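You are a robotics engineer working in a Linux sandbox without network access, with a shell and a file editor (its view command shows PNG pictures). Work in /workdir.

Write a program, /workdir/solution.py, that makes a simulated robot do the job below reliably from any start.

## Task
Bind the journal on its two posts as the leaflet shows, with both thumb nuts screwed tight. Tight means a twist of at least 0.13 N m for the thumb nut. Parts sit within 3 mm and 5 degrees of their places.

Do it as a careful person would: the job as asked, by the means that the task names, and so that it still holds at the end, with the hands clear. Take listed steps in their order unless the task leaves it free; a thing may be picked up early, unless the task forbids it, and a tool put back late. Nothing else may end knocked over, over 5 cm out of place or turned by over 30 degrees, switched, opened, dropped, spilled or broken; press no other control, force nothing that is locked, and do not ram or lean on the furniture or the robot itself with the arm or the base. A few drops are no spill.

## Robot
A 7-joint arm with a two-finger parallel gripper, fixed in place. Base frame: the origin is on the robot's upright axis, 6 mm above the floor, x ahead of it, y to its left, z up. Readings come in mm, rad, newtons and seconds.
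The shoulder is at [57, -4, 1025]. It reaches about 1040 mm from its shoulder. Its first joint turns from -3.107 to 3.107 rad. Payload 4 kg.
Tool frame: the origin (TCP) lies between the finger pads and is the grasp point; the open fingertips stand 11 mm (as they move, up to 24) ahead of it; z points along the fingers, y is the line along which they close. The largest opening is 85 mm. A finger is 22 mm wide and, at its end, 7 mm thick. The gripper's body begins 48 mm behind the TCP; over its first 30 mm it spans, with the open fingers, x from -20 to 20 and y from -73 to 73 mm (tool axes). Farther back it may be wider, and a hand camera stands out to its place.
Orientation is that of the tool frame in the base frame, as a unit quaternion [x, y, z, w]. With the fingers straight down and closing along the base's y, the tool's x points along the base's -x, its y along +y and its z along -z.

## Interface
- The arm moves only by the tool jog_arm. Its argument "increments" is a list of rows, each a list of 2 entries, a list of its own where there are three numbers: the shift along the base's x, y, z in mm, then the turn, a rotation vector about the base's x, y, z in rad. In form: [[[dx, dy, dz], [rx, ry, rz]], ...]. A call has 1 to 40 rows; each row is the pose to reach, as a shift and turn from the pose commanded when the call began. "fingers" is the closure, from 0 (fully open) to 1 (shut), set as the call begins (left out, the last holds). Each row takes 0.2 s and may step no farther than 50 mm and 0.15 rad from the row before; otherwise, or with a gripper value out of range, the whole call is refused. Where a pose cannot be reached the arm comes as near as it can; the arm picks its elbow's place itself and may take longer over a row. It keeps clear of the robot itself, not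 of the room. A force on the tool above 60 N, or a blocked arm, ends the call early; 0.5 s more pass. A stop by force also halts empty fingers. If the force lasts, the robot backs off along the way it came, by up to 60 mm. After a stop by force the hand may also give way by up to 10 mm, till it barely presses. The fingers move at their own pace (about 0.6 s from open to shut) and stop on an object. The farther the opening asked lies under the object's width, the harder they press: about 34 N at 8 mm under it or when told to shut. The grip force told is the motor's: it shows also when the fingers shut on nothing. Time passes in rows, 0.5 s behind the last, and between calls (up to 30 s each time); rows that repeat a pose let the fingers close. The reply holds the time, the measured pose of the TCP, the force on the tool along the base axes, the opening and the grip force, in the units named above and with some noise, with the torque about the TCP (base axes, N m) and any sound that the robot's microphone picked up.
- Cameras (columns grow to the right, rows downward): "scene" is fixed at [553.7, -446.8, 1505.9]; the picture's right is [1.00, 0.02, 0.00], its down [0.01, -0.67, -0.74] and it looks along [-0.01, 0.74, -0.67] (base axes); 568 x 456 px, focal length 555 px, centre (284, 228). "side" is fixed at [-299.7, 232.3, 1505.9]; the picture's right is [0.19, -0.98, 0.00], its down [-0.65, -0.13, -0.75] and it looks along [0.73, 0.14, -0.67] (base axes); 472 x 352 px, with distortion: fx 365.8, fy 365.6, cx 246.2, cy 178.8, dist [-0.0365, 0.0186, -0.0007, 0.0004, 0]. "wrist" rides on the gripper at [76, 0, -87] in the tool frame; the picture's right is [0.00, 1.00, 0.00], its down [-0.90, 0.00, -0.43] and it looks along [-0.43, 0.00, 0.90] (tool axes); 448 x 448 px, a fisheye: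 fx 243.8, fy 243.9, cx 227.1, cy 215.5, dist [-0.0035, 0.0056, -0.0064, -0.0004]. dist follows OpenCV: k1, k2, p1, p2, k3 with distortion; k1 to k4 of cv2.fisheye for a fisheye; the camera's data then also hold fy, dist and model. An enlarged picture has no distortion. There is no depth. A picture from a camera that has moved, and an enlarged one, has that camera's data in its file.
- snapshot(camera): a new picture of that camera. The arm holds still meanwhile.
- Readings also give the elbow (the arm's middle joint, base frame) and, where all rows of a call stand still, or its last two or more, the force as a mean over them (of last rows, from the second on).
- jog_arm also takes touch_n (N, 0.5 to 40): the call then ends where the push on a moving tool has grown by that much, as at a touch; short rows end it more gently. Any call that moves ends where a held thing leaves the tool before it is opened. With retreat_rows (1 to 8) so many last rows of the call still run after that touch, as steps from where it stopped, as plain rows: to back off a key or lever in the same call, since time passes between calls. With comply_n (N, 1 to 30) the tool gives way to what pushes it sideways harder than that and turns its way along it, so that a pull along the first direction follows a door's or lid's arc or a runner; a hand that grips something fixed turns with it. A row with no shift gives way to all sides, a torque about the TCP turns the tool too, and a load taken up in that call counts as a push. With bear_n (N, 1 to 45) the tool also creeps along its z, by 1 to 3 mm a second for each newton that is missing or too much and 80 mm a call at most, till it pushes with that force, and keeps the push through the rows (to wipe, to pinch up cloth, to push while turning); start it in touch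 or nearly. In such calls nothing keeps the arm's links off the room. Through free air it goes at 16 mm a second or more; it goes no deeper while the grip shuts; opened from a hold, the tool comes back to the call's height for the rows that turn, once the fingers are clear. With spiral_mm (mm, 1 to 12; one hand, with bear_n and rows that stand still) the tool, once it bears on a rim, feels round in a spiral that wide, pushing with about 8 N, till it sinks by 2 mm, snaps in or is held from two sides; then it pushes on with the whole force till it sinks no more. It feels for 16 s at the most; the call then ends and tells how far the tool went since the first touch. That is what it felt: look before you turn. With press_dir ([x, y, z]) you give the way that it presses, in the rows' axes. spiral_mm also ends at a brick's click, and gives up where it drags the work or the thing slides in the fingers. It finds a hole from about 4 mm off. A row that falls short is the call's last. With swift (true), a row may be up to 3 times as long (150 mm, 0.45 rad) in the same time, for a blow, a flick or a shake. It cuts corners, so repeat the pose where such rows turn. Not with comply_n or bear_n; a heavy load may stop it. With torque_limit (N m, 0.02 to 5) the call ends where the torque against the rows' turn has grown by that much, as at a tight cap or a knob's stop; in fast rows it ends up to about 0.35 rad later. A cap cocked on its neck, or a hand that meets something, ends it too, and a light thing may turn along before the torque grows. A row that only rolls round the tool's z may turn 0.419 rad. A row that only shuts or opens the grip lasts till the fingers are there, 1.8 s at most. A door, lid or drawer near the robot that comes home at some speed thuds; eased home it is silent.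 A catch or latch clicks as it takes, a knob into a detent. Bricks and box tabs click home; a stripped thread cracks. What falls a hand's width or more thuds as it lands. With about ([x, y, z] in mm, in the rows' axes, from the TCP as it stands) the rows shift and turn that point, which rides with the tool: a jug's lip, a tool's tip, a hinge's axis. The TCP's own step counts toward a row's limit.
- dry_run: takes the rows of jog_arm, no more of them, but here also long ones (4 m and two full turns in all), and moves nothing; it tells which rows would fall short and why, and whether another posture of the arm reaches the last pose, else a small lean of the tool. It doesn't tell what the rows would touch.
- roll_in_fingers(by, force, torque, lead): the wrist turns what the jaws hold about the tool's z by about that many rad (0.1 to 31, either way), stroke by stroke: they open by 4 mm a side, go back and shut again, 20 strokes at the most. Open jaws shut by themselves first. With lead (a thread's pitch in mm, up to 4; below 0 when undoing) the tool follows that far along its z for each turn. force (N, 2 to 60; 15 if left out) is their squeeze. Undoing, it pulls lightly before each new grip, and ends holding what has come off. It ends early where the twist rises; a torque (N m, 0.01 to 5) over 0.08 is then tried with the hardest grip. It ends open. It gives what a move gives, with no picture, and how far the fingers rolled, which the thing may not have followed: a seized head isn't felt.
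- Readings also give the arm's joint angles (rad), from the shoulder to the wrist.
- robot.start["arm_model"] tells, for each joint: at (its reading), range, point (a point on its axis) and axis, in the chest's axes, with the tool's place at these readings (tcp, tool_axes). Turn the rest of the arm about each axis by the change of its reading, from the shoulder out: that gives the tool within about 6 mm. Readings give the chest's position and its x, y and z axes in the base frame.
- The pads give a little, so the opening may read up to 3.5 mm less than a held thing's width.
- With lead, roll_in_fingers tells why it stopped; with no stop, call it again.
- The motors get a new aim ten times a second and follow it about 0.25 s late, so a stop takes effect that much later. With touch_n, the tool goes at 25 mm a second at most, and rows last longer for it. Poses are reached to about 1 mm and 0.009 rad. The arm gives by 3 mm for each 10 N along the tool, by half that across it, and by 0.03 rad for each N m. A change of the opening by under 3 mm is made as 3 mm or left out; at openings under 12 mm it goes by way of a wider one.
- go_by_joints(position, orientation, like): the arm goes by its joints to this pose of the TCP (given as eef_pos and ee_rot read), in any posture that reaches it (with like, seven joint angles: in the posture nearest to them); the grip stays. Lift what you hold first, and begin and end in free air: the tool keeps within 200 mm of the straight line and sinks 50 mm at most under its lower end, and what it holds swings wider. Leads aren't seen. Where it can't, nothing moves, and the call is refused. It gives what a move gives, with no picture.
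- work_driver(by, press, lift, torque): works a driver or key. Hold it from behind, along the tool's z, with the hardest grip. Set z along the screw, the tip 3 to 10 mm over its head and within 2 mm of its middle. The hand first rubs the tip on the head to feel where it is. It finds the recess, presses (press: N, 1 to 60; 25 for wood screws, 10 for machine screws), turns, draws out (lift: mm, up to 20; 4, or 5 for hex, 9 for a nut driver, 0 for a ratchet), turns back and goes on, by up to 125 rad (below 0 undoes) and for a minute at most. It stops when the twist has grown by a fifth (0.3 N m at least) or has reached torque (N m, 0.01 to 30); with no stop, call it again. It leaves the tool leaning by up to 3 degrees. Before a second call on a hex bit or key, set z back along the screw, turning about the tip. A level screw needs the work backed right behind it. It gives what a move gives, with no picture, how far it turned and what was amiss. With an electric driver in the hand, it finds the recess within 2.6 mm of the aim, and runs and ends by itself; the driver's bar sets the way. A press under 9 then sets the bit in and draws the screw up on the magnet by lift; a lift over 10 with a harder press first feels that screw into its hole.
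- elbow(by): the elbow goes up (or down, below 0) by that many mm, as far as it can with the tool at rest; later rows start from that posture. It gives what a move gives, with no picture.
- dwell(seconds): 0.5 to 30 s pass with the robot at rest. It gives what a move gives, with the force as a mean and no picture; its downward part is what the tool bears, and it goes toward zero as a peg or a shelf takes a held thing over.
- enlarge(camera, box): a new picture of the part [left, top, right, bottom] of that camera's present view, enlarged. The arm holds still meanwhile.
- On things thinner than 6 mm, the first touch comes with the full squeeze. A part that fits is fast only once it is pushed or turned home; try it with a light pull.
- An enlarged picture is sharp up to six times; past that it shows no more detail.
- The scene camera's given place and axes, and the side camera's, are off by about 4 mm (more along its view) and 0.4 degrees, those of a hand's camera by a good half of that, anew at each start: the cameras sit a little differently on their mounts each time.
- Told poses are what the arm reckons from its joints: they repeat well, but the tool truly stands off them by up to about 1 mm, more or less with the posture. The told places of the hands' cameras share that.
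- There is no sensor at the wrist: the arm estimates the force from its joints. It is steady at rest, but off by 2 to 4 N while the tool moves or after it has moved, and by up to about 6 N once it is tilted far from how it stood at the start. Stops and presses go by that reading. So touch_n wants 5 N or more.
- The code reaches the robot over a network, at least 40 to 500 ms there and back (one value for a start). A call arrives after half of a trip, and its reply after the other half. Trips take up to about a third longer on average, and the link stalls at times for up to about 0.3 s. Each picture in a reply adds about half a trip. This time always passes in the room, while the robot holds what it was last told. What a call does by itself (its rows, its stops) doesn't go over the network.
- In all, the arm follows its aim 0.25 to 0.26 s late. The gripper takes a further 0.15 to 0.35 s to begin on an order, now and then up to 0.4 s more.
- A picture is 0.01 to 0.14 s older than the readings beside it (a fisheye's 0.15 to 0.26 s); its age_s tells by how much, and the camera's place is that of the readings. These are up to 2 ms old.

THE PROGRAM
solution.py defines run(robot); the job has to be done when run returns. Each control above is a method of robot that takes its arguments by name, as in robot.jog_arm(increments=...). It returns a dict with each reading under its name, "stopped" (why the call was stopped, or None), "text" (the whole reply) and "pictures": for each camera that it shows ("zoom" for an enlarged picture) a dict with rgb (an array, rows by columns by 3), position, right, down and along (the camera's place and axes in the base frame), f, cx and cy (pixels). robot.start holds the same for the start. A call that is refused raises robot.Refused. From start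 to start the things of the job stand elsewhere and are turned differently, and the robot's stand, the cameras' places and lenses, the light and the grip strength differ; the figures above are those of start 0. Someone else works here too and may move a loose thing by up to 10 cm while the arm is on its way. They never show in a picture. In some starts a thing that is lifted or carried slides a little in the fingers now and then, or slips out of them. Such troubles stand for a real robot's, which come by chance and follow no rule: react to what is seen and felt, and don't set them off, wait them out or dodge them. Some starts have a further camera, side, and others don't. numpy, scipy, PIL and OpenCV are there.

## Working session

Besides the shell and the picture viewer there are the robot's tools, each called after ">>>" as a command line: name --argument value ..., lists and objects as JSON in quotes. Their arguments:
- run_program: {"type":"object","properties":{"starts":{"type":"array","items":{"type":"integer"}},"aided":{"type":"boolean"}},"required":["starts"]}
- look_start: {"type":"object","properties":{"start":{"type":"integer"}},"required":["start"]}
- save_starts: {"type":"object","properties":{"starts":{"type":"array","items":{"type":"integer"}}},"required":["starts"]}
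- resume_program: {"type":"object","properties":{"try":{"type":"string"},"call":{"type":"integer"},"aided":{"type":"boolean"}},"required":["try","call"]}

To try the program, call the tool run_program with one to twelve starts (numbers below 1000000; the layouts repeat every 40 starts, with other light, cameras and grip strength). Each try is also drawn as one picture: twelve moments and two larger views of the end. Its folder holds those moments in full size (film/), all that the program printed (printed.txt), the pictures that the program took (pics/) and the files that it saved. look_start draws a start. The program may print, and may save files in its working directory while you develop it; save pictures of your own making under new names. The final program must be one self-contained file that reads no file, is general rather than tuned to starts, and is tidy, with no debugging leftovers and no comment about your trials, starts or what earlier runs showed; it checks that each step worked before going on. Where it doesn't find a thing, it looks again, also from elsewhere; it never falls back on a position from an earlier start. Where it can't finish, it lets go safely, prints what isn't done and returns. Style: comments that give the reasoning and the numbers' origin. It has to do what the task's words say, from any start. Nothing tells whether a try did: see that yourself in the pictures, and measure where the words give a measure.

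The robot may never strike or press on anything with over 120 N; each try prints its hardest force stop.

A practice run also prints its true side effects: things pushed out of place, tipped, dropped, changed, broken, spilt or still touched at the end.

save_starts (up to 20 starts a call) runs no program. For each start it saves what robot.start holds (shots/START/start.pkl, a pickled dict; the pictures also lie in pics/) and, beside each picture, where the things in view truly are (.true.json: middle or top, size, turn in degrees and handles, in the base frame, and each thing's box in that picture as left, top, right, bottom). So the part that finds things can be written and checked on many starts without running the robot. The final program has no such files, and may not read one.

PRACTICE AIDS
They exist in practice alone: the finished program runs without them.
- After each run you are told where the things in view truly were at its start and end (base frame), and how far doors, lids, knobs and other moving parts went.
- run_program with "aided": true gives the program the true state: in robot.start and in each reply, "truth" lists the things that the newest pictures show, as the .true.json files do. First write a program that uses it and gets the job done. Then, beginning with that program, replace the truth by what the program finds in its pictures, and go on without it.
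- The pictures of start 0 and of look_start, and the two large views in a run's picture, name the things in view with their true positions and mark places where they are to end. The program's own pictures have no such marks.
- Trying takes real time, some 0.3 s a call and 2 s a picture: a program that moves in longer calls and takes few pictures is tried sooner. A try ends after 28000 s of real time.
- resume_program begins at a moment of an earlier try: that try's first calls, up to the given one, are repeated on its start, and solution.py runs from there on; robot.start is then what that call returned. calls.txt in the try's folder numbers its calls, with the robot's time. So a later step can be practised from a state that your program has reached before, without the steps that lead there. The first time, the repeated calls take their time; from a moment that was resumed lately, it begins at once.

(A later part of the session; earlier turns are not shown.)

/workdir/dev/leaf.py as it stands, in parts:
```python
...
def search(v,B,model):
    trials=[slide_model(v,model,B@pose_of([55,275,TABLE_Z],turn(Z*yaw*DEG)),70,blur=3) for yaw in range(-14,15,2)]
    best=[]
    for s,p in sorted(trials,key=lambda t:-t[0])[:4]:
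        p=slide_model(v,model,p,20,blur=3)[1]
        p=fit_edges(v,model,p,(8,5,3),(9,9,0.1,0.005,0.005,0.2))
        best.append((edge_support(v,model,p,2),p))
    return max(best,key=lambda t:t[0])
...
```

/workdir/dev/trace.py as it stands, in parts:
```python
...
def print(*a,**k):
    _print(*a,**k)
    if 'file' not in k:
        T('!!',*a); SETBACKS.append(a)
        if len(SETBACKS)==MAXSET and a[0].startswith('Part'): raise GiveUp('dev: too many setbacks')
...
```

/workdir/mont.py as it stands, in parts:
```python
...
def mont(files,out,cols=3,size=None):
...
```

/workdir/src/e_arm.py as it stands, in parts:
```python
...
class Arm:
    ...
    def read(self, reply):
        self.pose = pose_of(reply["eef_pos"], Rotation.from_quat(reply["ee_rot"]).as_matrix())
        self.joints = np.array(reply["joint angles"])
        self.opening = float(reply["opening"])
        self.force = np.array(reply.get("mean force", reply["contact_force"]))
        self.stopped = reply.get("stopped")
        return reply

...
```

>>> run_program --starts '[24,25,26,27,28,29,122,127,133,138]'

```text
start 24: the program ran to its end; ended at 968 s after 532 calls; force stops 0; side effects: none; picture: runs/033_start24/film.png
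truly, at the start (base frame, mm): teal journal page middle [706.0, 178.0, 760.0], turned 71.0 degrees; spacer bead middle [433.0, 237.0, 758.0], turned -28.0 degrees; spacer bead middle [428.0, 191.0, 758.0], turned -149.0 degrees; brown journal page middle [53.0, 475.0, 760.0], turned -55.0 degrees; spacer bead middle [492.0, 163.0, 758.0], turned -142.0 degrees; spacer bead middle [585.0, 234.0, 758.0], turned 111.0 degrees; yellow journal page middle [284.0, 499.0, 760.0], turned -38.0 degrees; spacer bead middle [271.0, 247.0, 758.0], turned -120.0 degrees; spacer bead middle [341.0, 171.0, 758.0], turned -178.0 degrees; pink journal page middle [564.0, 59.0, 760.0], turned 67.0 degrees; spacer bead middle [487.0, 268.0, 758.0], turned 167.0 degrees; spacer bead middle [480.0, 202.0, 758.0], turned -24.0 degrees; blue journal page middle [184.0, 582.0, 760.0], turned -39.0 degrees; spacer bead middle [519.0, 242.0, 758.0], turned -117.0 degrees; spacer bead middle [513.0, 345.0, 758.0], turned 140.0 degrees; front cover middle [156.0, 380.0, 759.0], turned -37.0 degrees
truly, at the end (base frame, mm): teal journal page middle [364.0, 331.0, 763.0], turned -40.0 degrees; spacer bead middle [309.0, 323.0, 764.0], turned -9.0 degrees; spacer bead middle [309.0, 322.0, 790.0], turned -111.0 degrees; brown journal page middle [363.0, 331.0, 776.0], turned -41.0 degrees; spacer bead middle [309.0, 322.0, 816.0], turned -152.0 degrees; spacer bead middle [364.0, 386.0, 816.0], turned 139.0 degrees; yellow journal page middle [363.0, 331.0, 789.0], turned -40.0 degrees; spacer bead middle [363.0, 386.0, 764.0], turned -113.0 degrees; spacer bead middle [364.0, 385.0, 790.0], turned -165.0 degrees; pink journal page middle [363.0, 331.0, 802.0], turned -41.0 degrees;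 spacer bead middle [309.0, 322.0, 777.0], turned 175.0 degrees; spacer bead middle [309.0, 322.0, 803.0], turned 9.0 degrees; blue journal page middle [363.0, 331.0, 814.0], turned -41.0 degrees; spacer bead middle [363.0, 386.0, 803.0], turned -86.0 degrees; spacer bead middle [363.0, 386.0, 777.0], turned 170.0 degrees; front cover middle [363.0, 331.0, 827.0], turned -41.0 degrees
Part 6: the spacer bead isn't in the fingers as planned.
The journal is bound and both nuts are tight.

start 25: the program ran to its end; ended at 1180 s after 733 calls; force stops 0; side effects: none; picture: runs/033_start25/film.png
truly, at the start (base frame, mm): teal journal page middle [849.0, 225.0, 759.0], turned -161.0 degrees; spacer bead middle [368.0, 300.0, 761.0], turned 83.0 degrees; spacer bead middle [624.0, 224.0, 761.0], turned -160.0 degrees; brown journal page middle [133.0, 533.0, 762.0], turned -127.0 degrees; spacer bead middle [750.0, 370.0, 761.0], turned 126.0 degrees; spacer bead middle [478.0, 238.0, 761.0], turned -8.0 degrees; yellow journal page middle [410.0, 583.0, 762.0], turned -41.0 degrees; spacer bead middle [537.0, 164.0, 761.0], turned -137.0 degrees; spacer bead middle [572.0, 230.0, 761.0], turned -179.0 degrees; pink journal page middle [672.0, 106.0, 762.0], turned 167.0 degrees; spacer bead middle [573.0, 356.0, 761.0], turned 168.0 degrees; spacer bead middle [452.0, 281.0, 761.0], turned -118.0 degrees; blue journal page middle [315.0, 671.0, 762.0], turned -42.0 degrees; spacer bead middle [653.0, 263.0, 761.0], turned 34.0 degrees; spacer bead middle [631.0, 417.0, 761.0], turned 137.0 degrees; front cover middle [317.0, 426.0, 762.0], turned -29.0 degrees
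truly, at the end (base frame, mm): teal journal page middle [483.0, 412.0, 765.0], turned -43.0 degrees; spacer bead middle [486.0, 467.0, 779.0], turned 82.0 degrees; spacer bead middle [486.0, 467.0, 805.0], turned -131.0 degrees; brown journal page middle [483.0, 412.0, 778.0], turned -42.0 degrees; spacer bead middle [486.0, 467.0, 818.0], turned 141.0 degrees; spacer bead middle [429.0, 406.0, 792.0], turned 8.0 degrees; yellow journal page middle [483.0, 412.0, 791.0], turned -43.0 degrees; spacer bead middle [429.0, 406.0, 818.0], turned -106.0 degrees; spacer bead middle [486.0, 467.0, 792.0], turned -151.0 degrees; pink journal page middle [483.0, 412.0, 804.0], turned -43.0 degrees; spacer bead middle [429.0, 405.0, 767.0], turned -178.0 degrees; spacer bead middle [486.0, 467.0, 767.0], turned -92.0 degrees; blue journal page middle [483.0, 413.0, 817.0], turned -43.0 degrees; spacer bead middle [429.0, 406.0, 805.0], turned 65.0 degrees; spacer bead middle [429.0, 406.0, 779.0], turned 153.0 degrees; front cover middle [483.0, 412.0, 829.0], turned -43.0 degrees
Part 3: the spacer bead isn't in the fingers as planned.
Part 17: the nut doesn't sit square on the post.
The journal is bound and both nuts are tight.

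start 26: the program ran to its end; ended at 983 s after 516 calls; force stops 0; side effects: none; picture: runs/033_start26/film.png
truly, at the start (base frame, mm): teal journal page middle [787.0, 225.0, 763.0], turned -39.0 degrees; spacer bead middle [473.0, 232.0, 762.0], turned 66.0 degrees; spacer bead middle [456.0, 189.0, 744.0], turned 168.0 degrees; brown journal page middle [160.0, 494.0, 763.0], turned 48.0 degrees; spacer bead middle [641.0, 280.0, 762.0], turned -135.0 degrees; spacer bead middle [352.0, 284.0, 744.0], turned -112.0 degrees; yellow journal page middle [437.0, 539.0, 763.0], turned -40.0 degrees; spacer bead middle [404.0, 296.0, 762.0], turned -147.0 degrees; spacer bead middle [460.0, 267.0, 762.0], turned -44.0 degrees; pink journal page middle [729.0, 44.0, 763.0], turned -169.0 degrees; spacer bead middle [623.0, 336.0, 762.0], turned 110.0 degrees; spacer bead middle [670.0, 170.0, 762.0], turned -117.0 degrees; blue journal page middle [340.0, 626.0, 763.0], turned -41.0 degrees; spacer bead middle [617.0, 223.0, 762.0], turned 29.0 degrees; spacer bead middle [660.0, 376.0, 762.0], turned 138.0 degrees; front cover middle [317.0, 380.0, 763.0], turned -57.0 degrees
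truly, at the end (base frame, mm): teal journal page middle [512.0, 368.0, 766.0], turned -44.0 degrees; spacer bead middle [515.0, 422.0, 781.0], turned 81.0 degrees; spacer bead middle [457.0, 362.0, 819.0], turned 180.0 degrees; brown journal page middle [511.0, 368.0, 779.0], turned -43.0 degrees; spacer bead middle [515.0, 423.0, 794.0], turned -123.0 degrees; spacer bead middle [515.0, 423.0, 806.0], turned -114.0 degrees; yellow journal page middle [511.0, 369.0, 792.0], turned -43.0 degrees; spacer bead middle [457.0, 362.0, 781.0], turned -142.0 degrees; spacer bead middle [514.0, 423.0, 768.0], turned -32.0 degrees; pink journal page middle [511.0, 368.0, 805.0], turned -44.0 degrees; spacer bead middle [457.0, 362.0, 768.0], turned 118.0 degrees; spacer bead middle [515.0, 423.0, 819.0], turned -88.0 degrees; blue journal page middle [512.0, 368.0, 818.0], turned -44.0 degrees; spacer bead middle [457.0, 362.0, 807.0], turned 40.0 degrees; spacer bead middle [457.0, 362.0, 794.0], turned 152.0 degrees; front cover middle [511.0, 368.0, 830.0], turned -44.0 degrees
The journal is bound and both nuts are tight.

start 27: the program ran to its end; ended at 1126 s after 485 calls; force stops 0; side effects: none; picture: runs/033_start27/film.png
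truly, at the start (base frame, mm): teal journal page middle [580.0, -369.0, 761.0], turned 50.0 degrees; spacer bead middle [341.0, -256.0, 760.0], turned 59.0 degrees; spacer bead middle [341.0, 4.0, 760.0], turned 77.0 degrees; brown journal page middle [386.0, 337.0, 761.0], turned -69.0 degrees; spacer bead middle [325.0, -191.0, 760.0], turned 89.0 degrees; spacer bead middle [364.0, -72.0, 760.0], turned 137.0 degrees; yellow journal page middle [557.0, 135.0, 761.0], turned -90.0 degrees; spacer bead middle [312.0, -111.0, 760.0], turned -139.0 degrees; spacer bead middle [309.0, -230.0, 760.0], turned 85.0 degrees; pink journal page middle [382.0, -383.0, 761.0], turned -89.0 degrees; spacer bead middle [506.0, -138.0, 760.0], turned 88.0 degrees; spacer bead middle [353.0, 61.0, 760.0], turned -44.0 degrees; blue journal page middle [561.0, 265.0, 761.0], turned -91.0 degrees; spacer bead middle [481.0, -231.0, 760.0], turned -4.0 degrees; spacer bead middle [491.0, -180.0, 760.0], turned -33.0 degrees; front cover middle [348.0, 140.0, 761.0], turned 85.0 degrees
truly, at the end (base frame, mm): teal journal page middle [473.0, -31.0, 764.0], turned -92.0 degrees; spacer bead middle [516.0, 3.0, 817.0], turned 103.0 degrees; spacer bead middle [432.0, 6.0, 779.0], turned 62.0 degrees; brown journal page middle [472.0, -30.0, 777.0], turned -92.0 degrees; spacer bead middle [516.0, 3.0, 804.0], turned 117.0 degrees; spacer bead middle [516.0, 3.0, 766.0], turned 154.0 degrees; yellow journal page middle [473.0, -31.0, 790.0], turned -92.0 degrees; spacer bead middle [516.0, 3.0, 791.0], turned -111.0 degrees; spacer bead middle [432.0, 7.0, 817.0], turned 130.0 degrees; pink journal page middle [473.0, -31.0, 803.0], turned -92.0 degrees; spacer bead middle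 [432.0, 6.0, 766.0], turned 117.0 degrees; spacer bead middle [432.0, 6.0, 792.0], turned -60.0 degrees; blue journal page middle [472.0, -31.0, 816.0], turned -93.0 degrees; spacer bead middle [432.0, 7.0, 804.0], turned 23.0 degrees; spacer bead middle [516.0, 3.0, 779.0], turned -20.0 degrees; front cover middle [472.0, -31.0, 828.0], turned -93.0 degrees
The journal is bound and both nuts are tight.

start 28: the program ran to its end; ended at 1626 s after 918 calls; force stops 0; side effects: none; picture: runs/033_start28/film.png
truly, at the start (base frame, mm): teal journal page middle [686.0, 169.0, 773.0], turned 124.0 degrees; spacer bead middle [405.0, 169.0, 771.0], turned -103.0 degrees; spacer bead middle [515.0, 176.0, 771.0], turned 171.0 degrees; brown journal page middle [34.0, 507.0, 773.0], turned 26.0 degrees; spacer bead middle [431.0, 104.0, 771.0], turned 84.0 degrees; spacer bead middle [356.0, 149.0, 771.0], turned 89.0 degrees; yellow journal page middle [273.0, 504.0, 773.0], turned -38.0 degrees; spacer bead middle [407.0, 231.0, 771.0], turned 97.0 degrees; spacer bead middle [377.0, 103.0, 757.0], turned 144.0 degrees; pink journal page middle [581.0, 27.0, 773.0], turned 149.0 degrees; spacer bead middle [454.0, 258.0, 771.0], turned -163.0 degrees; spacer bead middle [497.0, 265.0, 771.0], turned 140.0 degrees; blue journal page middle [173.0, 587.0, 773.0], turned -39.0 degrees; spacer bead middle [540.0, 250.0, 771.0], turned 103.0 degrees; spacer bead middle [503.0, 351.0, 771.0], turned 140.0 degrees; front cover middle [169.0, 320.0, 772.0], turned -134.0 degrees
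truly, at the end (base frame, mm): teal journal page middle [353.0, 336.0, 776.0], turned -40.0 degrees; spacer bead middle [299.0, 327.0, 803.0], turned -77.0 degrees; spacer bead middle [353.0, 392.0, 816.0], turned -158.0 degrees; brown journal page middle [353.0, 337.0, 789.0], turned -40.0 degrees; spacer bead middle [299.0, 328.0, 829.0], turned 116.0 degrees; spacer bead middle [299.0, 328.0, 816.0], turned 118.0 degrees; yellow journal page middle [353.0, 337.0, 802.0], turned -40.0 degrees; spacer bead middle [299.0, 327.0, 777.0], turned 121.0 degrees; spacer bead middle [353.0, 391.0, 829.0], turned 154.0 degrees; pink journal page middle [353.0, 336.0, 814.0], turned -40.0 degrees; spacer bead middle [352.0, 391.0, 777.0], turned -102.0 degrees; spacer bead middle [353.0, 391.0, 790.0], turned 159.0 degrees; blue journal page middle [353.0, 337.0, 827.0], turned -40.0 degrees; spacer bead middle [353.0, 392.0, 803.0], turned 133.0 degrees; spacer bead middle [299.0, 327.0, 790.0], turned 145.0 degrees; front cover middle [353.0, 337.0, 840.0], turned -40.0 degrees
Part 9: the spacer bead isn't in the fingers as planned.
Part 10: a move ended early (stopped in row 3: the held thing left the tool; the commanded pose is now the measured one).
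Part 13: the blue page doesn't go on the posts.
Part 18: the nut doesn't sit square on the post.
The journal is bound and both nuts are tight.

start 29: the program ran to its end; ended at 1047 s after 621 calls; force stops 0; side effects: none; picture: runs/033_start29/film.png
truly, at the start (base frame, mm): teal journal page middle [771.0, 253.0, 766.0], turned 86.0 degrees; spacer bead middle [495.0, 188.0, 765.0], turned -26.0 degrees; spacer bead middle [456.0, 210.0, 765.0], turned -16.0 degrees; brown journal page middle [104.0, 595.0, 765.0], turned -152.0 degrees; spacer bead middle [566.0, 205.0, 765.0], turned -123.0 degrees; spacer bead middle [414.0, 272.0, 765.0], turned 26.0 degrees; yellow journal page middle [367.0, 576.0, 766.0], turned -37.0 degrees; spacer bead middle [529.0, 230.0, 765.0], turned -129.0 degrees; spacer bead middle [770.0, 388.0, 747.0], turned -135.0 degrees; pink journal page middle [702.0, 106.0, 765.0], turned 35.0 degrees; spacer bead middle [554.0, 370.0, 765.0], turned 141.0 degrees; spacer bead middle [523.0, 126.0, 747.0], turned 19.0 degrees; blue journal page middle [267.0, 658.0, 766.0], turned -38.0 degrees; spacer bead middle [322.0, 292.0, 747.0], turned -1.0 degrees; spacer bead middle [585.0, 338.0, 765.0], turned -174.0 degrees; front cover middle [231.0, 443.0, 766.0], turned 159.0 degrees
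truly, at the end (base frame, mm): teal journal page middle [451.0, 409.0, 769.0], turned -39.0 degrees; spacer bead middle [396.0, 399.0, 809.0], turned 3.0 degrees; spacer bead middle [449.0, 464.0, 796.0], turned 0.0 degrees; brown journal page middle [450.0, 409.0, 782.0], turned -39.0 degrees; spacer bead middle [449.0, 465.0, 809.0], turned -63.0 degrees; spacer bead middle [449.0, 464.0, 771.0], turned 60.0 degrees; yellow journal page middle [450.0, 409.0, 795.0], turned -39.0 degrees; spacer bead middle [397.0, 398.0, 796.0], turned -99.0 degrees; spacer bead middle [449.0, 465.0, 822.0], turned -125.0 degrees; pink journal page middle [450.0, 409.0, 808.0], turned -39.0 degrees; spacer bead middle [396.0, 398.0, 771.0], turned 164.0 degrees; spacer bead middle [397.0, 399.0, 822.0], turned 48.0 degrees; blue journal page middle [450.0, 409.0, 821.0], turned -39.0 degrees; spacer bead middle [448.0, 464.0, 783.0], turned -3.0 degrees; spacer bead middle [397.0, 398.0, 783.0], turned -159.0 degrees; front cover middle [450.0, 409.0, 833.0], turned -39.0 degrees
Part 1: the teal page isn't in the fingers as planned.
Part 1: the teal page isn't in its place.
The journal is bound and both nuts are tight.

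start 122: the program ran to its end; ended at 927 s after 522 calls; force stops 0; side effects: none; picture: runs/033_start122/film.png
truly, at the start (base frame, mm): teal journal page middle [745.0, 156.0, 762.0], turned 130.0 degrees; spacer bead middle [439.0, 124.0, 761.0], turned -59.0 degrees; spacer bead middle [645.0, 256.0, 761.0], turned 132.0 degrees; brown journal page middle [132.0, 523.0, 762.0], turned -50.0 degrees; spacer bead middle [378.0, 144.0, 761.0], turned 52.0 degrees; spacer bead middle [403.0, 210.0, 761.0], turned -174.0 degrees; yellow journal page middle [334.0, 529.0, 762.0], turned -46.0 degrees; spacer bead middle [466.0, 175.0, 761.0], turned 99.0 degrees; spacer bead middle [293.0, 293.0, 761.0], turned -7.0 degrees; pink journal page middle [598.0, 73.0, 762.0], turned 83.0 degrees; spacer bead middle [486.0, 296.0, 761.0], turned 132.0 degrees; spacer bead middle [441.0, 256.0, 761.0], turned -99.0 degrees; blue journal page middle [247.0, 626.0, 762.0], turned -47.0 degrees; spacer bead middle [545.0, 190.0, 761.0], turned 121.0 degrees; spacer bead middle [538.0, 343.0, 761.0], turned 132.0 degrees; front cover middle [194.0, 388.0, 762.0], turned 68.0 degrees
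truly, at the end (base frame, mm): teal journal page middle [390.0, 351.0, 765.0], turned -48.0 degrees; spacer bead middle [335.0, 350.0, 819.0], turned -36.0 degrees; spacer bead middle [398.0, 405.0, 819.0], turned 164.0 degrees; brown journal page middle [390.0, 352.0, 778.0], turned -48.0 degrees; spacer bead middle [335.0, 350.0, 806.0], turned 81.0 degrees; spacer bead middle [398.0, 406.0, 780.0], turned -145.0 degrees; yellow journal page middle [390.0, 351.0, 791.0], turned -48.0 degrees; spacer bead middle [398.0, 405.0, 793.0], turned 130.0 degrees; spacer bead middle [335.0, 350.0, 780.0], turned -10.0 degrees; pink journal page middle [390.0, 351.0, 804.0], turned -48.0 degrees; spacer bead middle [398.0, 405.0, 767.0], turned 161.0 degrees; spacer bead middle [336.0, 349.0, 767.0], turned -77.0 degrees; blue journal page middle [390.0, 351.0, 817.0], turned -48.0 degrees; spacer bead middle [398.0, 406.0, 806.0], turned 145.0 degrees; spacer bead middle [335.0, 350.0, 793.0], turned 138.0 degrees; front cover middle [390.0, 351.0, 830.0], turned -49.0 degrees
The journal is bound and both nuts are tight.

start 127: the program ran to its end; ended at 1226 s after 638 calls; force stops 0; side effects: none; picture: runs/033_start127/film.png
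truly, at the start (base frame, mm): teal journal page middle [811.0, 75.0, 758.0], turned 59.0 degrees; spacer bead middle [500.0, 70.0, 757.0], turned -116.0 degrees; spacer bead middle [476.0, 160.0, 757.0], turned 141.0 degrees; brown journal page middle [219.0, 445.0, 758.0], turned -114.0 degrees; spacer bead middle [462.0, 86.0, 757.0], turned 98.0 degrees; spacer bead middle [641.0, 51.0, 757.0], turned 154.0 degrees; yellow journal page middle [455.0, 432.0, 758.0], turned -44.0 degrees; spacer bead middle [434.0, 139.0, 757.0], turned 63.0 degrees; spacer bead middle [528.0, 32.0, 757.0], turned -161.0 degrees; pink journal page middle [721.0, -100.0, 755.0], turned -169.0 degrees; spacer bead middle [616.0, 205.0, 757.0], turned 134.0 degrees; spacer bead middle [733.0, 145.0, 757.0], turned 110.0 degrees; blue journal page middle [365.0, 525.0, 758.0], turned -45.0 degrees; spacer bead middle [653.0, 92.0, 757.0], turned -112.0 degrees; spacer bead middle [667.0, 253.0, 757.0], turned 134.0 degrees; front cover middle [339.0, 299.0, 758.0], turned 94.0 degrees
truly, at the end (base frame, mm): teal journal page middle [517.0, 255.0, 761.0], turned -46.0 degrees; spacer bead middle [522.0, 310.0, 789.0], turned -83.0 degrees; spacer bead middle [462.0, 251.0, 763.0], turned 152.0 degrees; brown journal page middle [516.0, 255.0, 774.0], turned -46.0 degrees; spacer bead middle [462.0, 251.0, 789.0], turned 110.0 degrees; spacer bead middle [462.0, 251.0, 814.0], turned -179.0 degrees; yellow journal page middle [516.0, 255.0, 787.0], turned -46.0 degrees; spacer bead middle [462.0, 251.0, 776.0], turned 78.0 degrees; spacer bead middle [522.0, 310.0, 801.0], turned -131.0 degrees; pink journal page middle [517.0, 256.0, 800.0], turned -46.0 degrees; spacer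 bead middle [523.0, 310.0, 763.0], turned 155.0 degrees; spacer bead middle [522.0, 310.0, 814.0], turned 139.0 degrees; blue journal page middle [516.0, 255.0, 813.0], turned -46.0 degrees; spacer bead middle [462.0, 251.0, 801.0], turned -97.0 degrees; spacer bead middle [522.0, 310.0, 776.0], turned 148.0 degrees; front cover middle [516.0, 255.0, 825.0], turned -46.0 degrees
Part 7: a move ended early (stopped in row 3: the held thing left the tool; the commanded pose is now the measured one).
Part 7: the hand met something on its way down to the yellow page.
Part 7: a move ended early (stopped in row 3: the held thing left the tool; the commanded pose is now the measured one).
Part 18: the nut doesn't sit square on the post.
The journal is bound and both nuts are tight.

start 133: the program ran to its end; ended at 1019 s after 587 calls; force stops 0; side effects: none; picture: runs/033_start133/film.png
truly, at the start (base frame, mm): teal journal page middle [741.0, 219.0, 756.0], turned -158.0 degrees; spacer bead middle [337.0, 220.0, 757.0], turned 19.0 degrees; spacer bead middle [261.0, 256.0, 757.0], turned 71.0 degrees; brown journal page middle [23.0, 557.0, 758.0], turned -114.0 degrees; spacer bead middle [549.0, 230.0, 757.0], turned 133.0 degrees; spacer bead middle [527.0, 271.0, 757.0], turned -157.0 degrees; yellow journal page middle [280.0, 544.0, 758.0], turned -37.0 degrees; spacer bead middle [219.0, 322.0, 757.0], turned 165.0 degrees; spacer bead middle [386.0, 144.0, 742.0], turned 141.0 degrees; pink journal page middle [633.0, 85.0, 756.0], turned 71.0 degrees; spacer bead middle [466.0, 337.0, 757.0], turned 141.0 degrees; spacer bead middle [315.0, 253.0, 757.0], turned 59.0 degrees; blue journal page middle [180.0, 627.0,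 758.0], turned -38.0 degrees; spacer bead middle [445.0, 222.0, 757.0], turned 50.0 degrees; spacer bead middle [510.0, 392.0, 757.0], turned 141.0 degrees; front cover middle [182.0, 425.0, 758.0], turned -41.0 degrees
truly, at the end (base frame, mm): teal journal page middle [363.0, 378.0, 761.0], turned -38.0 degrees; spacer bead middle [361.0, 434.0, 789.0], turned 37.0 degrees; spacer bead middle [309.0, 368.0, 789.0], turned 74.0 degrees; brown journal page middle [363.0, 379.0, 774.0], turned -39.0 degrees; spacer bead middle [309.0, 369.0, 815.0], turned 165.0 degrees; spacer bead middle [362.0, 434.0, 802.0], turned -127.0 degrees; yellow journal page middle [362.0, 379.0, 787.0], turned -39.0 degrees; spacer bead middle [361.0, 434.0, 776.0], turned 148.0 degrees; spacer bead middle [362.0, 434.0, 815.0], turned 142.0 degrees; pink journal page middle [363.0, 379.0, 800.0], turned -39.0 degrees; spacer bead middle [308.0, 368.0, 763.0], turned 162.0 degrees; spacer bead middle [361.0, 433.0, 763.0], turned 69.0 degrees; blue journal page middle [363.0, 379.0, 813.0], turned -39.0 degrees; spacer bead middle [309.0, 368.0, 802.0], turned 84.0 degrees; spacer bead middle [308.0, 368.0, 776.0], turned 157.0 degrees; front cover middle [363.0, 379.0, 825.0], turned -39.0 degrees
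The journal is bound and both nuts are tight.

start 138: the program ran to its end; ended at 957 s after 520 calls; force stops 0; side effects: none; picture: runs/033_start138/film.png
truly, at the start (base frame, mm): teal journal page middle [785.0, 122.0, 759.0], turned -35.0 degrees; spacer bead middle [277.0, 290.0, 758.0], turned 69.0 degrees; spacer bead middle [437.0, 129.0, 758.0], turned -74.0 degrees; brown journal page middle [113.0, 541.0, 759.0], turned -106.0 degrees; spacer bead middle [470.0, 178.0, 758.0], turned -104.0 degrees; spacer bead middle [292.0, 210.0, 740.0], turned 155.0 degrees; yellow journal page middle [399.0, 510.0, 759.0], turned -49.0 degrees; spacer bead middle [532.0, 143.0, 758.0], turned 3.0 degrees; spacer bead middle [466.0, 28.0, 740.0], turned -59.0 degrees; pink journal page middle [590.0, -9.0, 759.0], turned 130.0 degrees; spacer bead middle [567.0, 239.0, 758.0], turned 139.0 degrees; spacer bead middle [349.0, 209.0, 758.0], turned -157.0 degrees; blue journal page middle [317.0, 611.0, 759.0], turned -50.0 degrees; spacer bead middle [508.0, 224.0, 758.0], turned 142.0 degrees; spacer bead middle [594.0, 314.0, 758.0], turned 129.0 degrees; front cover middle [280.0, 413.0, 759.0], turned -53.0 degrees
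truly, at the end (base frame, mm): teal journal page middle [446.0, 330.0, 762.0], turned -51.0 degrees; spacer bead middle [391.0, 332.0, 790.0], turned 56.0 degrees; spacer bead middle [391.0, 332.0, 803.0], turned -44.0 degrees; brown journal page middle [446.0, 331.0, 775.0], turned -50.0 degrees; spacer bead middle [392.0, 332.0, 816.0], turned -74.0 degrees; spacer bead middle [456.0, 385.0, 790.0], turned 141.0 degrees; yellow journal page middle [447.0, 331.0, 788.0], turned -51.0 degrees; spacer bead middle [457.0, 385.0, 803.0], turned 30.0 degrees; spacer bead middle [457.0, 384.0, 816.0], turned -14.0 degrees; pink journal page middle [446.0, 331.0, 801.0], turned -51.0 degrees; spacer bead middle [392.0, 332.0, 777.0], turned 153.0 degrees; spacer bead middle [456.0, 384.0, 777.0], turned -139.0 degrees; blue journal page middle [446.0, 331.0, 814.0], turned -51.0 degrees; spacer bead middle [391.0, 332.0, 764.0], turned 162.0 degrees; spacer bead middle [457.0, 384.0, 764.0], turned 152.0 degrees; front cover middle [446.0, 331.0, 827.0], turned -51.0 degrees
Part 6: the spacer bead isn't in the fingers as planned.
The journal is bound and both nuts are tight.
```

```bash
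cd /workdir && for s in 25 28 127; do echo == $s; grep -B13 -A8 "doesn't sit square" runs/033_start$s/trace.txt | sed 's/| moment[^|]*|//; s/eef_pos//; s/contact_force/F/' | cut -c1-150; done
```

```text
== 25
measure_load[c598 v308 0.0s] [-0.32  0.03 21.08] sk0.6 sup0.92 part [ -40.6 -111.    97.1] y-0 t0.2 F[-0.4 -1.6 -0.4]
measure_load[c600 v309 0.0s] [-0.19 -0.01 21.07] sk1.1 sup0.95 part [-38.9 -39.2  90.6] y-0 t0.6 F[ 0.7 -1.3 -2.1]
  call 601 jog_arm {'touch_n': 6} : [427.9, 406.6, 859.8] | F: [-0.2, -2.5, -2.9]  opening: 21.6 | stopped in row 7: TOUCH
measure_load[c602 v310 0.0s] [-0.18  0.17 20.28] sk0.4 sup0.92 part [-38.2 -40.   84.4] y-0 t1.3 F[-0.2 -2.5 -2.9]
measure_load[c603 v311 0.0s] [-0.18  0.09 20.29] sk1.2 sup0.84 part [-38.3 -40.1  84.4] y-0 t0.2 F[-0.2 -2.5 -2.9]
measure_load[c605 v312 0.0s] [-0.12 -0.16 20.73] sk1.0 sup0.95 part [-39.9 -39.4  90. ] y-0 t0.5 F[-0.5 -1.1 -1.8]
measure_load[c607 v313 0.0s] [-0.49  0.17 20.69] sk1.0 sup0.93 part [-38.7 -39.8  90. ] y-0 t0.3 F[-0.3 -1.4 -2.4]
  call 608 jog_arm {'touch_n': 6} : [427.7, 407.5, 861.1] | F: [0.5, -2.0, -0.8]  opening: 21.6 | stopped in row 7: TOUCH
measure_load[c609 v314 0.0s] [-0.61  0.14 20.93] sk1.0 sup0.90 part [-39. -40.  85.] y-0 t0.4 F[ 0.5 -2.  -0.8]
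measure_load[c610 v315 0.0s] [-0.66  0.15 21.02] sk1.1 sup0.93 part [-39. -40.  85.] y-0 t0.5 F[ 0.5 -2.  -0.8]
measure_load[c612 v316 0.0s] [-0.43 -0.03 20.85] sk1.0 sup0.93 part [-38.7 -39.8  90. ] y-0 t0.2 F[-0.1 -1.9 -3. ]
  call 613 jog_arm {'touch_n': 6} : [428.0, 406.2, 860.0] | F: [-0.1, -1.1, -3.2]  opening: 21.6 | stopped in row 7: TOUCH
measure_load[c614 v317 0.0s] [-0.55 -0.17 20.95] sk1.2 sup0.89 part [-38.5 -40.5  83.9] y-0 t0.2 F[-0.1 -1.1 -3.2]
!! Part 17: the nut doesn't sit square on the post.
measure_load[c617 v318 0.0s] [-0.36 -0.23 21.09] sk0.9 sup0.89 part [-39.4 -39.3 109.8] y-0 t0.2 F[-0.3 -0.8 -0.8]
plan_spot[c617 v318 0.2s] [-104.6  -89.8   26.8] y57 t0.0
set_down[c621 v318 0.3s] [-104.8  -89.6    5. ] y0 t0.0
find_on_posts[c624 v319 0.0s] None sup0.27
find_on_posts[c627 v320 0.0s] None sup0.21
find_rings[c643 v334 7.6s] hints 
find_rings[c658 v348 6.2s] hints nut [ 123.9 -173.    -6.5] y-89 t51.1 e34
look_closely[c663 v349 0.2s] thumb nut [ 120.  -172.7   -6.7] y-90 t48.3 e41 sup0.21 
== 28
find_tips[c841 v453 0.0s] True [-34.83  42.08] sup1.00 
measure_load[c842 v454 0.0s] [ 0.63  1.32 21.6 ] sk0.8 sup0.98 part [-83.1  -7.5  96.5] y30 t0.4 F[ 0.   0.8 -1.4]
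measure_load[c844 v455 0.0s] [ 0.58  1.4  21.26] sk0.5 sup0.97 part [-34.5  42.5  90.3] y30 t0.1 F[ 0.3  0.7 -1.1]
  call 845 jog_arm {'touch_n': 6} : [354.5, 393.1, 871.8] | F: [-0.8, -0.1, 0.3]  opening: 21.6 | stopped in row 7: TOUCH
measure_load[c846 v456 0.0s] [ 0.55  1.33 21.02] sk0.5 sup0.98 part [-34.6  42.7  85.5] y30 t0.1 F[-0.8 -0.1  0.3]
measure_load[c847 v457 0.0s] [ 0.67  1.36 20.85] sk0.5 sup0.98 part [-34.5  42.7  85.7] y30 t0.1 F[-0.8 -0.1  0.3]
measure_load[c849 v458 0.0s] [ 0.48  1.35 21.11] sk0.5 sup0.95 part [-35.2  41.6  89.7] y30 t0.0 F[-0.4  0.5 -0.3]
  call 850 jog_arm {'touch_n': 6} : [353.7, 392.8, 870.6] | F: [-0.4, 0.0, -1.2]  opening: 21.6 | stopped in row 7: TOUCH
measure_load[c851 v459 0.0s] [ 0.53  1.41 20.84] sk0.4 sup0.95 part [-35.   41.9  84.5] y30 t0.1 F[-0.4  0.  -1.2]
measure_load[c852 v460 0.0s] [ 0.58  1.42 20.78] sk0.4 sup0.95 part [-35.   41.9  84.5] y30 t0.2 F[-0.4  0.  -1.2]
measure_load[c854 v461 0.0s] [ 0.24  1.63 21.01] sk0.3 sup0.95 part [-35.   41.7  89.6] y30 t0.2 F[-1.1  1.1 -0.6]
  call 855 jog_arm {'touch_n': 6} : [353.9, 393.1, 871.5] | F: [-0.4, -0.1, 0.1]  opening: 21.6 | stopped in row 7: TOUCH
measure_load[c856 v462 0.0s] [ 0.75  1.57 21.25] sk0.4 sup0.97 part [-34.8  42.3  85. ] y30 t0.2 F[-0.4 -0.1  0.1]
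!! Part 18: the nut doesn't sit square on the post.
measure_load[c859 v463 0.0s] [ 0.41  1.33 21.51] sk0.4 sup0.94 part [-34.9  42.6 109.9] y30 t0.6 F[ 1.5  0.8 -1. ]
plan_spot[c859 v463 0.2s] [-105.9   46.1   27.1] y24 t0.0
set_down[c863 v463 0.3s] [-104.4   45.1    5. ] y-0 t0.0
find_on_posts[c867 v464 0.0s] None sup0.25
find_on_posts[c870 v465 0.0s] None sup0.26
find_rings[c877 v470 0.6s] hints 
find_rings[c882 v474 0.6s] hints 
survey[c883 v474 1.7s] False 0 beads 1 nuts: nut [-106.1   48.6    5. ] y0 t0.0 e60
== 127
find_tips[c566 v272 0.0s] True [-35.95  41.67] sup1.00 
measure_load[c567 v273 0.0s] [-0.27  0.32 21.3 ] sk0.6 sup0.98 part [-107.2   27.    96.9] y30 t0.2 F[ 0.3  0.7 -1.7]
measure_load[c569 v274 0.0s] [-0.83  0.34 21.17] sk0.8 sup1.00 part [-36.   41.7  90.3] y30 t0.3 F[-1.1  0.  -0.3]
  call 570 jog_arm {'touch_n': 6} : [523.1, 310.5, 857.2] | F: [-0.7, 1.2, 1.8]  opening: 21.6 | stopped in row 7: TOUCH
measure_load[c571 v275 0.0s] [-0.59  0.46 21.24] sk0.7 sup0.98 part [-36.2  41.4  84.4] y30 t0.2 F[-0.7  1.2  1.8]
measure_load[c572 v276 0.0s] [-0.53  0.38 21.2 ] sk0.7 sup0.98 part [-36.2  41.5  84.4] y30 t0.2 F[-0.7  1.2  1.8]
measure_load[c574 v277 0.0s] [-0.79  0.43 21.17] sk0.8 sup0.98 part [-35.9  41.2  90. ] y30 t0.2 F[ 0.8  0.6 -1.7]
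  call 575 jog_arm {'touch_n': 6} : [523.1, 310.1, 856.8] | F: [-0.7, 1.9, -1.6]  opening: 21.6 | stopped in row 8: TOUCH
measure_load[c576 v278 0.0s] [-0.8   0.48 21.13] sk0.8 sup0.98 part [-36.3  41.3  84.1] y30 t0.4 F[-0.7  1.9 -1.6]
measure_load[c577 v279 0.0s] [-0.84  0.46 21.08] sk0.8 sup0.98 part [-36.3  41.3  84.2] y30 t0.4 F[-0.7  1.9 -1.6]
measure_load[c579 v280 0.0s] [-0.68  0.59 21.18] sk0.8 sup0.98 part [-35.4  42.1  90.3] y30 t0.3 F[ 0.3 -0.1 -1.9]
  call 580 jog_arm {'touch_n': 6} : [524.2, 310.6, 857.8] | F: [0.7, -0.7, -1.2]  opening: 21.6 | stopped in row 8: TOUCH
measure_load[c581 v281 0.0s] [-0.47  0.26 21.2 ] sk0.7 sup0.98 part [-35.5  42.6  85. ] y30 t0.3 F[ 0.7 -0.7 -1.2]
!! Part 18: the nut doesn't sit square on the post.
measure_load[c584 v282 0.0s] [-0.32  0.05 21.08] sk0.6 sup0.97 part [-35.3  42.1 110.6] y30 t0.1 F[ 0.7 -1.6  0.5]
plan_spot[c584 v282 0.3s] [-104.7    0.1   26.7] y1 t0.0
set_down[c588 v282 0.3s] [-105.2   -0.2    5. ] y-0 t0.0
find_on_posts[c592 v283 0.0s] None sup0.14
find_on_posts[c595 v284 0.0s] None sup0.23
find_rings[c602 v289 0.7s] hints 
find_rings[c607 v293 0.6s] hints 
survey[c607 v293 1.7s] False 0 beads 1 nuts: nut [-104.4    0.5    5. ] y0 t0.1 e59
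```

```bash
cd /workdir && for d in runs/033_*; do echo $d $(grep -B2 "thumb nut done" $d/trace.txt | grep -o "torque asked\|find_on_posts.*t[0-9.]* " | sed 's/find_on_posts[^]]*]//' | tr '\n' ' '); done; grep -B2 "thumb nut done" runs/033_start25/trace.txt | head -1 | cut -c1-700; python3 - <<'E'
import cv2,glob,mont
ims=[cv2.imread(sorted(glob.glob(d+'/film/11_*'))[0]) for d in sorted(glob.glob('runs/033_*'))]
mont.mont([i[60:330,170:440] for i in ims],'/tmp/a.png',5,270)
E
```

```text
runs/033_start122 torque asked [-36.6 -43.1 75.1] y-0 t0.4 torque asked [-35.4 41.9 74.9] y-0 t0.4
runs/033_start127 torque asked [-37.1 -43.3 75.3] y0 t0.7 torque asked [-36.8 40.7 75.2] y-0 t0.8
runs/033_start133 torque asked [-36.9 -41.5 75.3] y-0 t0.4 torque asked [-37.3 42.6 75.6] y-0 t0.3
runs/033_start138 torque asked [-36.9 -42.2 75. ] y0 t0.5 torque asked [-36.8 42.3 75.2] y-0 t0.4
runs/033_start24 torque asked [-37. -42.7 75.5] y0 t0.4 torque asked [-36.3 41.4 75.8] y-0 t0.5
runs/033_start25 torque asked [-38.3 -40.8 74.7] y0 t0.7 torque asked [-35.6 43.5 75.5] y0 t0.7
runs/033_start26 torque asked [-36.9 -43.1 75.6] y-0 t0.4 torque asked [-34.7 42.9 76. ] y0 t0.5
runs/033_start27 torque asked [-36.8 -44.2 75.5] y-0 t0.3 torque asked [-36.5 40. 76.1] y-0 t0.5
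runs/033_start28 torque asked [-37.1 -43.2 75.2] y-0 t0.6 torque asked [-37.6 40.7 75.4] y-0 t0.7
runs/033_start29 torque asked [-36. -42.7 75.5] y-0 t0.4 torque asked [-36. 42.1 75.6] y-0 t0.2
  call 688 roll_in_fingers {'by': 31, 'lead': 0.8, 'torque': 0.2015} eef_pos: [428.1, 405.7, 851.3] | contact_force: [1.1, -1.4, -1.5] | mean force: [1.19, -1.5, -1.53] | moment: [0.15, 0.19, 0.03] | opening: 32.0 | fingers rolled: 3.368 | strokes: 4 | stopped: the twist at the wrist rose to the torque asked for
```

View /tmp/a.png

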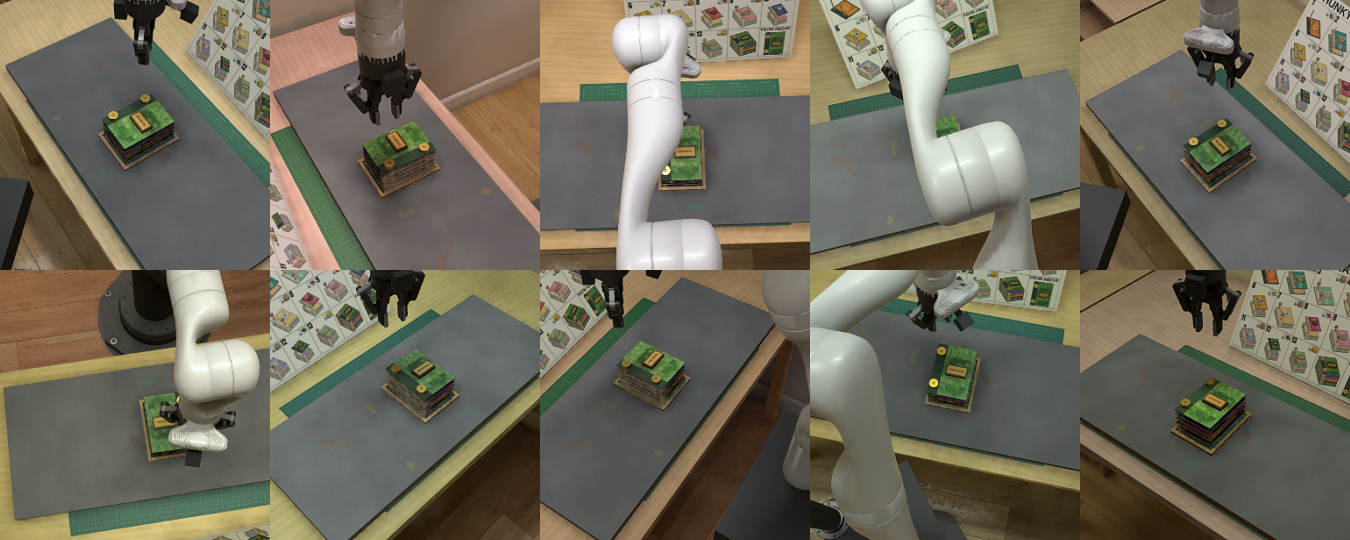

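```bash
cd /workdir && python3 - <<'E'
import glob,re,numpy as np
rows=[]
for f in sorted(glob.glob('runs/0[23][138]_*/trace.txt')):
    L=open(f).read().split('\n')
    k=[i for i,l in enumerate(L) if '16 front cover done' in l]
    if not k: continue
    for i in range(k[0],len(L)-2):
        if "'touch_n': 6" in L[i] and L[i+1].startswith('measure_load'):
            z=float(re.search(r'part \[.*? ([-\d.]+) *\] y',L[i+1]).group(1)); r=int(re.search(r'row (\d+)',L[i]).group(1))
            fz=float(re.search(r'contact_force: \[.*?, ([-\d.]+)\]',L[i]).group(1))
            rows.append((round(z-86,1),r,fz))
print(len(rows)); print(sorted(rows))
E
for s in 28; do grep -B42 "blue page doesn't" runs/033_start$s/trace.txt | sed 's/| moment[^|]*|//; s/eef_pos//; s/contact_force/F/' | cut -c1-130; done
```

```text
87
[(-6.5, 10, -0.1), (-6.3, 11, 1.4), (-6.2, 10, -0.3), (-6.1, 11, 3.3), (-6.0, 10, 0.4), (-6.0, 10, 1.2), (-6.0, 10, 2.3), (-6.0, 11, 0.9), (-5.9, 10, 0.8), (-5.9, 10, 0.8), (-5.9, 10, 1.9), (-5.8, 10, 1.0), (-5.8, 10, 1.1), (-5.8, 11, 1.0), (-5.8, 11, 1.0), (-5.7, 8, 0.4), (-5.7, 10, 0.4), (-5.7, 10, 1.5), (-5.7, 10, 2.4), (-5.7, 11, 0.8), (-5.7, 11, 2.4), (-5.6, 8, -0.4), (-5.6, 9, -0.3), (-5.6, 9, 0.7), (-5.6, 10, -0.7), (-5.6, 10, 0.4), (-5.6, 10, 1.0), (-5.6, 10, 1.6), (-5.6, 11, -0.6), (-5.6, 11, 1.2), (-5.5, 10, 0.8), (-5.5, 10, 1.1), (-5.5, 10, 1.4), (-5.5, 11, -1.7), (-5.5, 11, 1.0), (-5.5, 11, 2.2), (-5.4, 8, 1.2), (-5.4, 9, 1.1), (-5.4, 10, 0.8), (-5.4, 10, 0.9), (-5.4, 10, 1.2), (-5.4, 10, 3.2), (-5.4, 10, 3.6), (-5.4, 11, -0.1), (-5.4, 11, 2.8), (-5.3, 9, -0.5), (-5.3, 9, 1.7), (-5.3, 10, -0.6), (-5.3, 10, -0.6), (-5.3, 10, 0.1), (-5.3, 10, 1.3), (-5.3, 10, 1.7), (-5.3, 10, 2.1), (-5.3, 10, 2.7), (-5.3, 11, -2.3), (-5.3, 11, 0.6), (-5.3, 11, 1.2), (-5.3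, 11, 1.9), (-5.2, 9, 1.2), (-5.2, 9, 3.2), (-5.2, 11, -0.2), (-5.2, 11, -0.2), (-5.1, 9, 1.3), (-5.1, 11, 1.0), (-5.0, 10, 0.6), (-5.0, 10, 1.3), (-5.0, 11, 1.0), (-4.9, 10, 0.0), (-4.9, 10, 0.3), (-4.7, 8, -0.8), (-2.1, 7, -3.2), (-1.9, 8, -1.6), (-1.9, 8, -0.9), (-1.6, 7, -2.9), (-1.6, 7, 0.1), (-1.6, 7, 1.8), (-1.5, 7, -1.2), (-1.5, 7, -0.2), (-1.4, 7, -1.4), (-1.2, 8, -1.4), (-1.0, 6, 0.1), (-1.0, 7, -0.8), (-1.0, 7, 0.1), (-1.0, 8, -1.2), (-0.9, 7, -0.3), (-0.5, 7, 0.3), (0.0, 8, 1.3)]
look_closely[c563 v313 0.1s] blue page [-298.7   80.1    3.8] y1 t0.7 e0 sup0.37 
plan_grasp[c563 v313 0.1s] [-287.4   80.    28.7] y46 t0.7 held [-8.17 -8.12 24.76] sk0.0 direct True
measure_load[c568 v314 0.0s] [-8.58 -5.79 23.81] sk0.7 sup0.93 part [-297.1   78.6   34.9] y1 t1.3 F[-0.5  0.7 -0.5]
pick[c568 v314 0.5s] open 35.3 q[-0.38  1.24 -1.49]
find_tips[c571 v316 0.1s] True [-37.23 -39.55 -36.25  44.69] sup0.87 
measure_load[c572 v317 0.0s] [-8.38 -6.1  23.96] sk0.8 sup0.81 part [-104.8  -43.3   94.9] y-1 t0.5 F[0.1 0.6 0.2]
measure_load[c574 v318 0.0s] [-9.05 -6.22 24.28] sk0.4 sup0.80 part [-1.5  2.3 87.5] y-1 t0.6 F[-0.2  0.   0.1]
  call 575 jog_arm {'touch_n': 8.0} : [365.6, 333.8, 872.7] | F: [0.5, -0.4, -0.2]  opening: 35.3 | stopped in row 5: TOUCH
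measure_load[c576 v319 0.0s] [-9.29 -6.04 24.19] sk0.4 sup0.81 part [-1.4  2.3 83.4] y-0 t1.4 F[ 0.5 -0.4 -0.2]
find_tips[c581 v321 0.1s] True [-37.2  -39.8  -36.27  44.22] sup0.87 
measure_load[c582 v322 0.0s] [-8.86 -5.59 28.32] sk0.7 sup0.83 part [-104.7  -43.3   91.4] y-1 t0.5 F[ 1.  -0.8 -0.3]
measure_load[c584 v323 0.0s] [-9.52 -6.73 29.51] sk1.0 sup0.88 part [-2.   2.3 86.5] y-0 t0.7 F[ 0.4  0.2 -1.3]
measure_load[c586 v324 0.0s] [-9.15 -6.39 29.76] sk1.0 sup0.86 part [-2.   2.  88.5] y-1 t0.2 F[ 0.9  0.9 -0.2]
measure_load[c588 v325 0.0s] [-9.53 -6.29 28.87] sk1.2 sup0.87 part [-1.   1.2 77. ] y-1 t0.4 F[ 0.3 -0.6  0.2]
  call 589 jog_arm {'touch_n': 6} : [364.6, 333.2, 869.8] | F: [1.1, -0.7, -0.3]  opening: 34.8 | stopped in row 5: TOUCH
measure_load[c590 v326 0.0s] [-9.15 -5.92 28.86] sk1.4 sup0.79 part [-0.9  1.4 75.5] y-1 t0.3 F[ 1.1 -0.7 -0.3]
find_tips[c592 v328 0.1s] True [-36.54 -40.82 -36.09  43.08] sup0.91 off [ -1.38   0.87  -9.8   -1.06   0.74 -10.2 ]
  call 593 jog_arm {'touch_n': 6} : [365.6, 332.4, 870.1] | F: [-0.5, -0.4, 1.4]  opening: 34.8 | stopped in row 5: TOUCH
measure_load[c594 v329 0.0s] [-9.39 -6.16 29.2 ] sk1.6 sup0.85 part [ 0.3  1.4 75.4] y-0 t0.3 F[-0.5 -0.4  1.4]
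find_tips[c596 v331 0.1s] True [-36.02 -40.95 -36.1   43.03] sup0.91 off [ -0.51   0.38  -9.77   0.02  -0.03 -10.23]
  call 597 jog_arm {'touch_n': 6} : [366.0, 332.6, 869.4] | F: [-0.5, -1.1, 1.4]  opening: 34.8 | stopped in row 6: TOUCH
measure_load[c598 v332 0.0s] [-9.41 -5.99 28.83] sk2.7 sup0.83 part [ 0.5  1.8 75. ] y0 t1.0 F[-0.5 -1.1  1.4]
find_tips[c600 v334 0.1s] True [-35.6  -41.07 -35.87  43.08] sup0.93 off [ -0.43   0.43  -9.72  -0.51   0.31 -10.28]
  call 601 jog_arm {'touch_n': 6} : [365.9, 332.5, 869.3] | F: [-0.2, 0.3, -0.6]  opening: 34.8 | stopped in row 7: TOUCH
measure_load[c602 v335 0.0s] [-9.73 -6.13 28.82] sk3.2 sup0.81 part [ 0.4  1.7 74.9] y0 t0.9 F[-0.2  0.3 -0.6]
find_tips[c604 v337 0.1s] True [-35.4  -41.17 -35.8   42.94] sup0.91 off [ -0.43   0.41  -9.76  -0.66   0.45 -10.24]
  call 605 jog_arm {'touch_n': 6} : [365.6, 332.3, 869.7] | F: [0.0, 0.0, 0.7]  opening: 34.8 | stopped in row 6: TOUCH
measure_load[c606 v338 0.0s] [-9.56 -6.09 28.82] sk3.6 sup0.87 part [ 0.9  1.7 75.1] y0 t0.4 F[0.  0.  0.7]
find_tips[c608 v340 0.1s] True [-34.85 -41.02 -35.44  42.96] sup0.93 off [ -0.46   0.29  -9.86  -0.38   0.25 -10.14]
  call 609 jog_arm {'touch_n': 6} : [365.7, 331.6, 869.8] | F: [0.2, 0.2, -0.2]  opening: 34.8 | stopped in row 6: TOUCH
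measure_load[c610 v341 0.0s] [-9.77 -6.05 28.95] sk3.6 sup0.85 part [ 1.3  1.1 75.1] y0 t0.3 F[ 0.2  0.2 -0.2]
find_tips[c612 v343 0.1s] True [-34.52 -41.64 -35.44  42.41] sup0.93 off [ -0.29   0.34  -9.94   0.06  -0.01 -10.06]
find_tips[c617 v345 0.1s] True [-35.46 -39.92 -35.96  43.99] sup0.85 
measure_load[c618 v346 0.0s] [-9.36 -6.55 28.92] sk3.5 sup0.88 part [-96.8 -51.9  96.3] y1 t0.4 F[0.  1.3 0.9]
measure_load[c620 v347 0.0s] [-9.76 -6.47 28.75] sk3.5 sup0.82 part [-0.4  2.4 88.3] y0 t0.1 F[-0.5 -0.7 -0.5]
  call 621 jog_arm {'touch_n': 8.0} : [365.3, 333.5, 878.6] | F: [1.8, -0.2, 1.1]  opening: 34.8 | stopped in row 4: TOUCH
measure_load[c622 v348 0.0s] [-9.71 -6.29 28.65] sk3.5 sup0.84 part [-0.3  2.6 84.2] y0 t0.4 F[ 1.8 -0.2  1.1]
find_tips[c626 v350 0.1s] True [-35.17 -40.03 -35.62  43.98] sup0.84 
measure_load[c627 v351 0.0s] [-8.9  -5.52 28.41] sk2.9 sup0.89 part [-97.9 -51.3  95.8] y0 t0.7 F[-0.6 -0.3 -0.1]
measure_load[c629 v352 0.0s] [-9.92 -6.36 28.77] sk3.6 sup0.85 part [-0.5  2.6 86.6] y0 t0.5 F[ 0.6  1.  -0.1]
  call 630 jog_arm {'touch_n': 8.0} : [365.3, 332.6, 877.4] | F: [-0.5, 0.6, -0.4]  opening: 34.8 | stopped in row 5: TOUCH
measure_load[c631 v353 0.0s] [-9.73 -6.13 28.87] sk3.6 sup0.83 part [ 0.2  1.8 82.8] y0 t0.7 F[-0.5  0.6 -0.4]
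!! Part 13: the blue page doesn't go on the posts.
```

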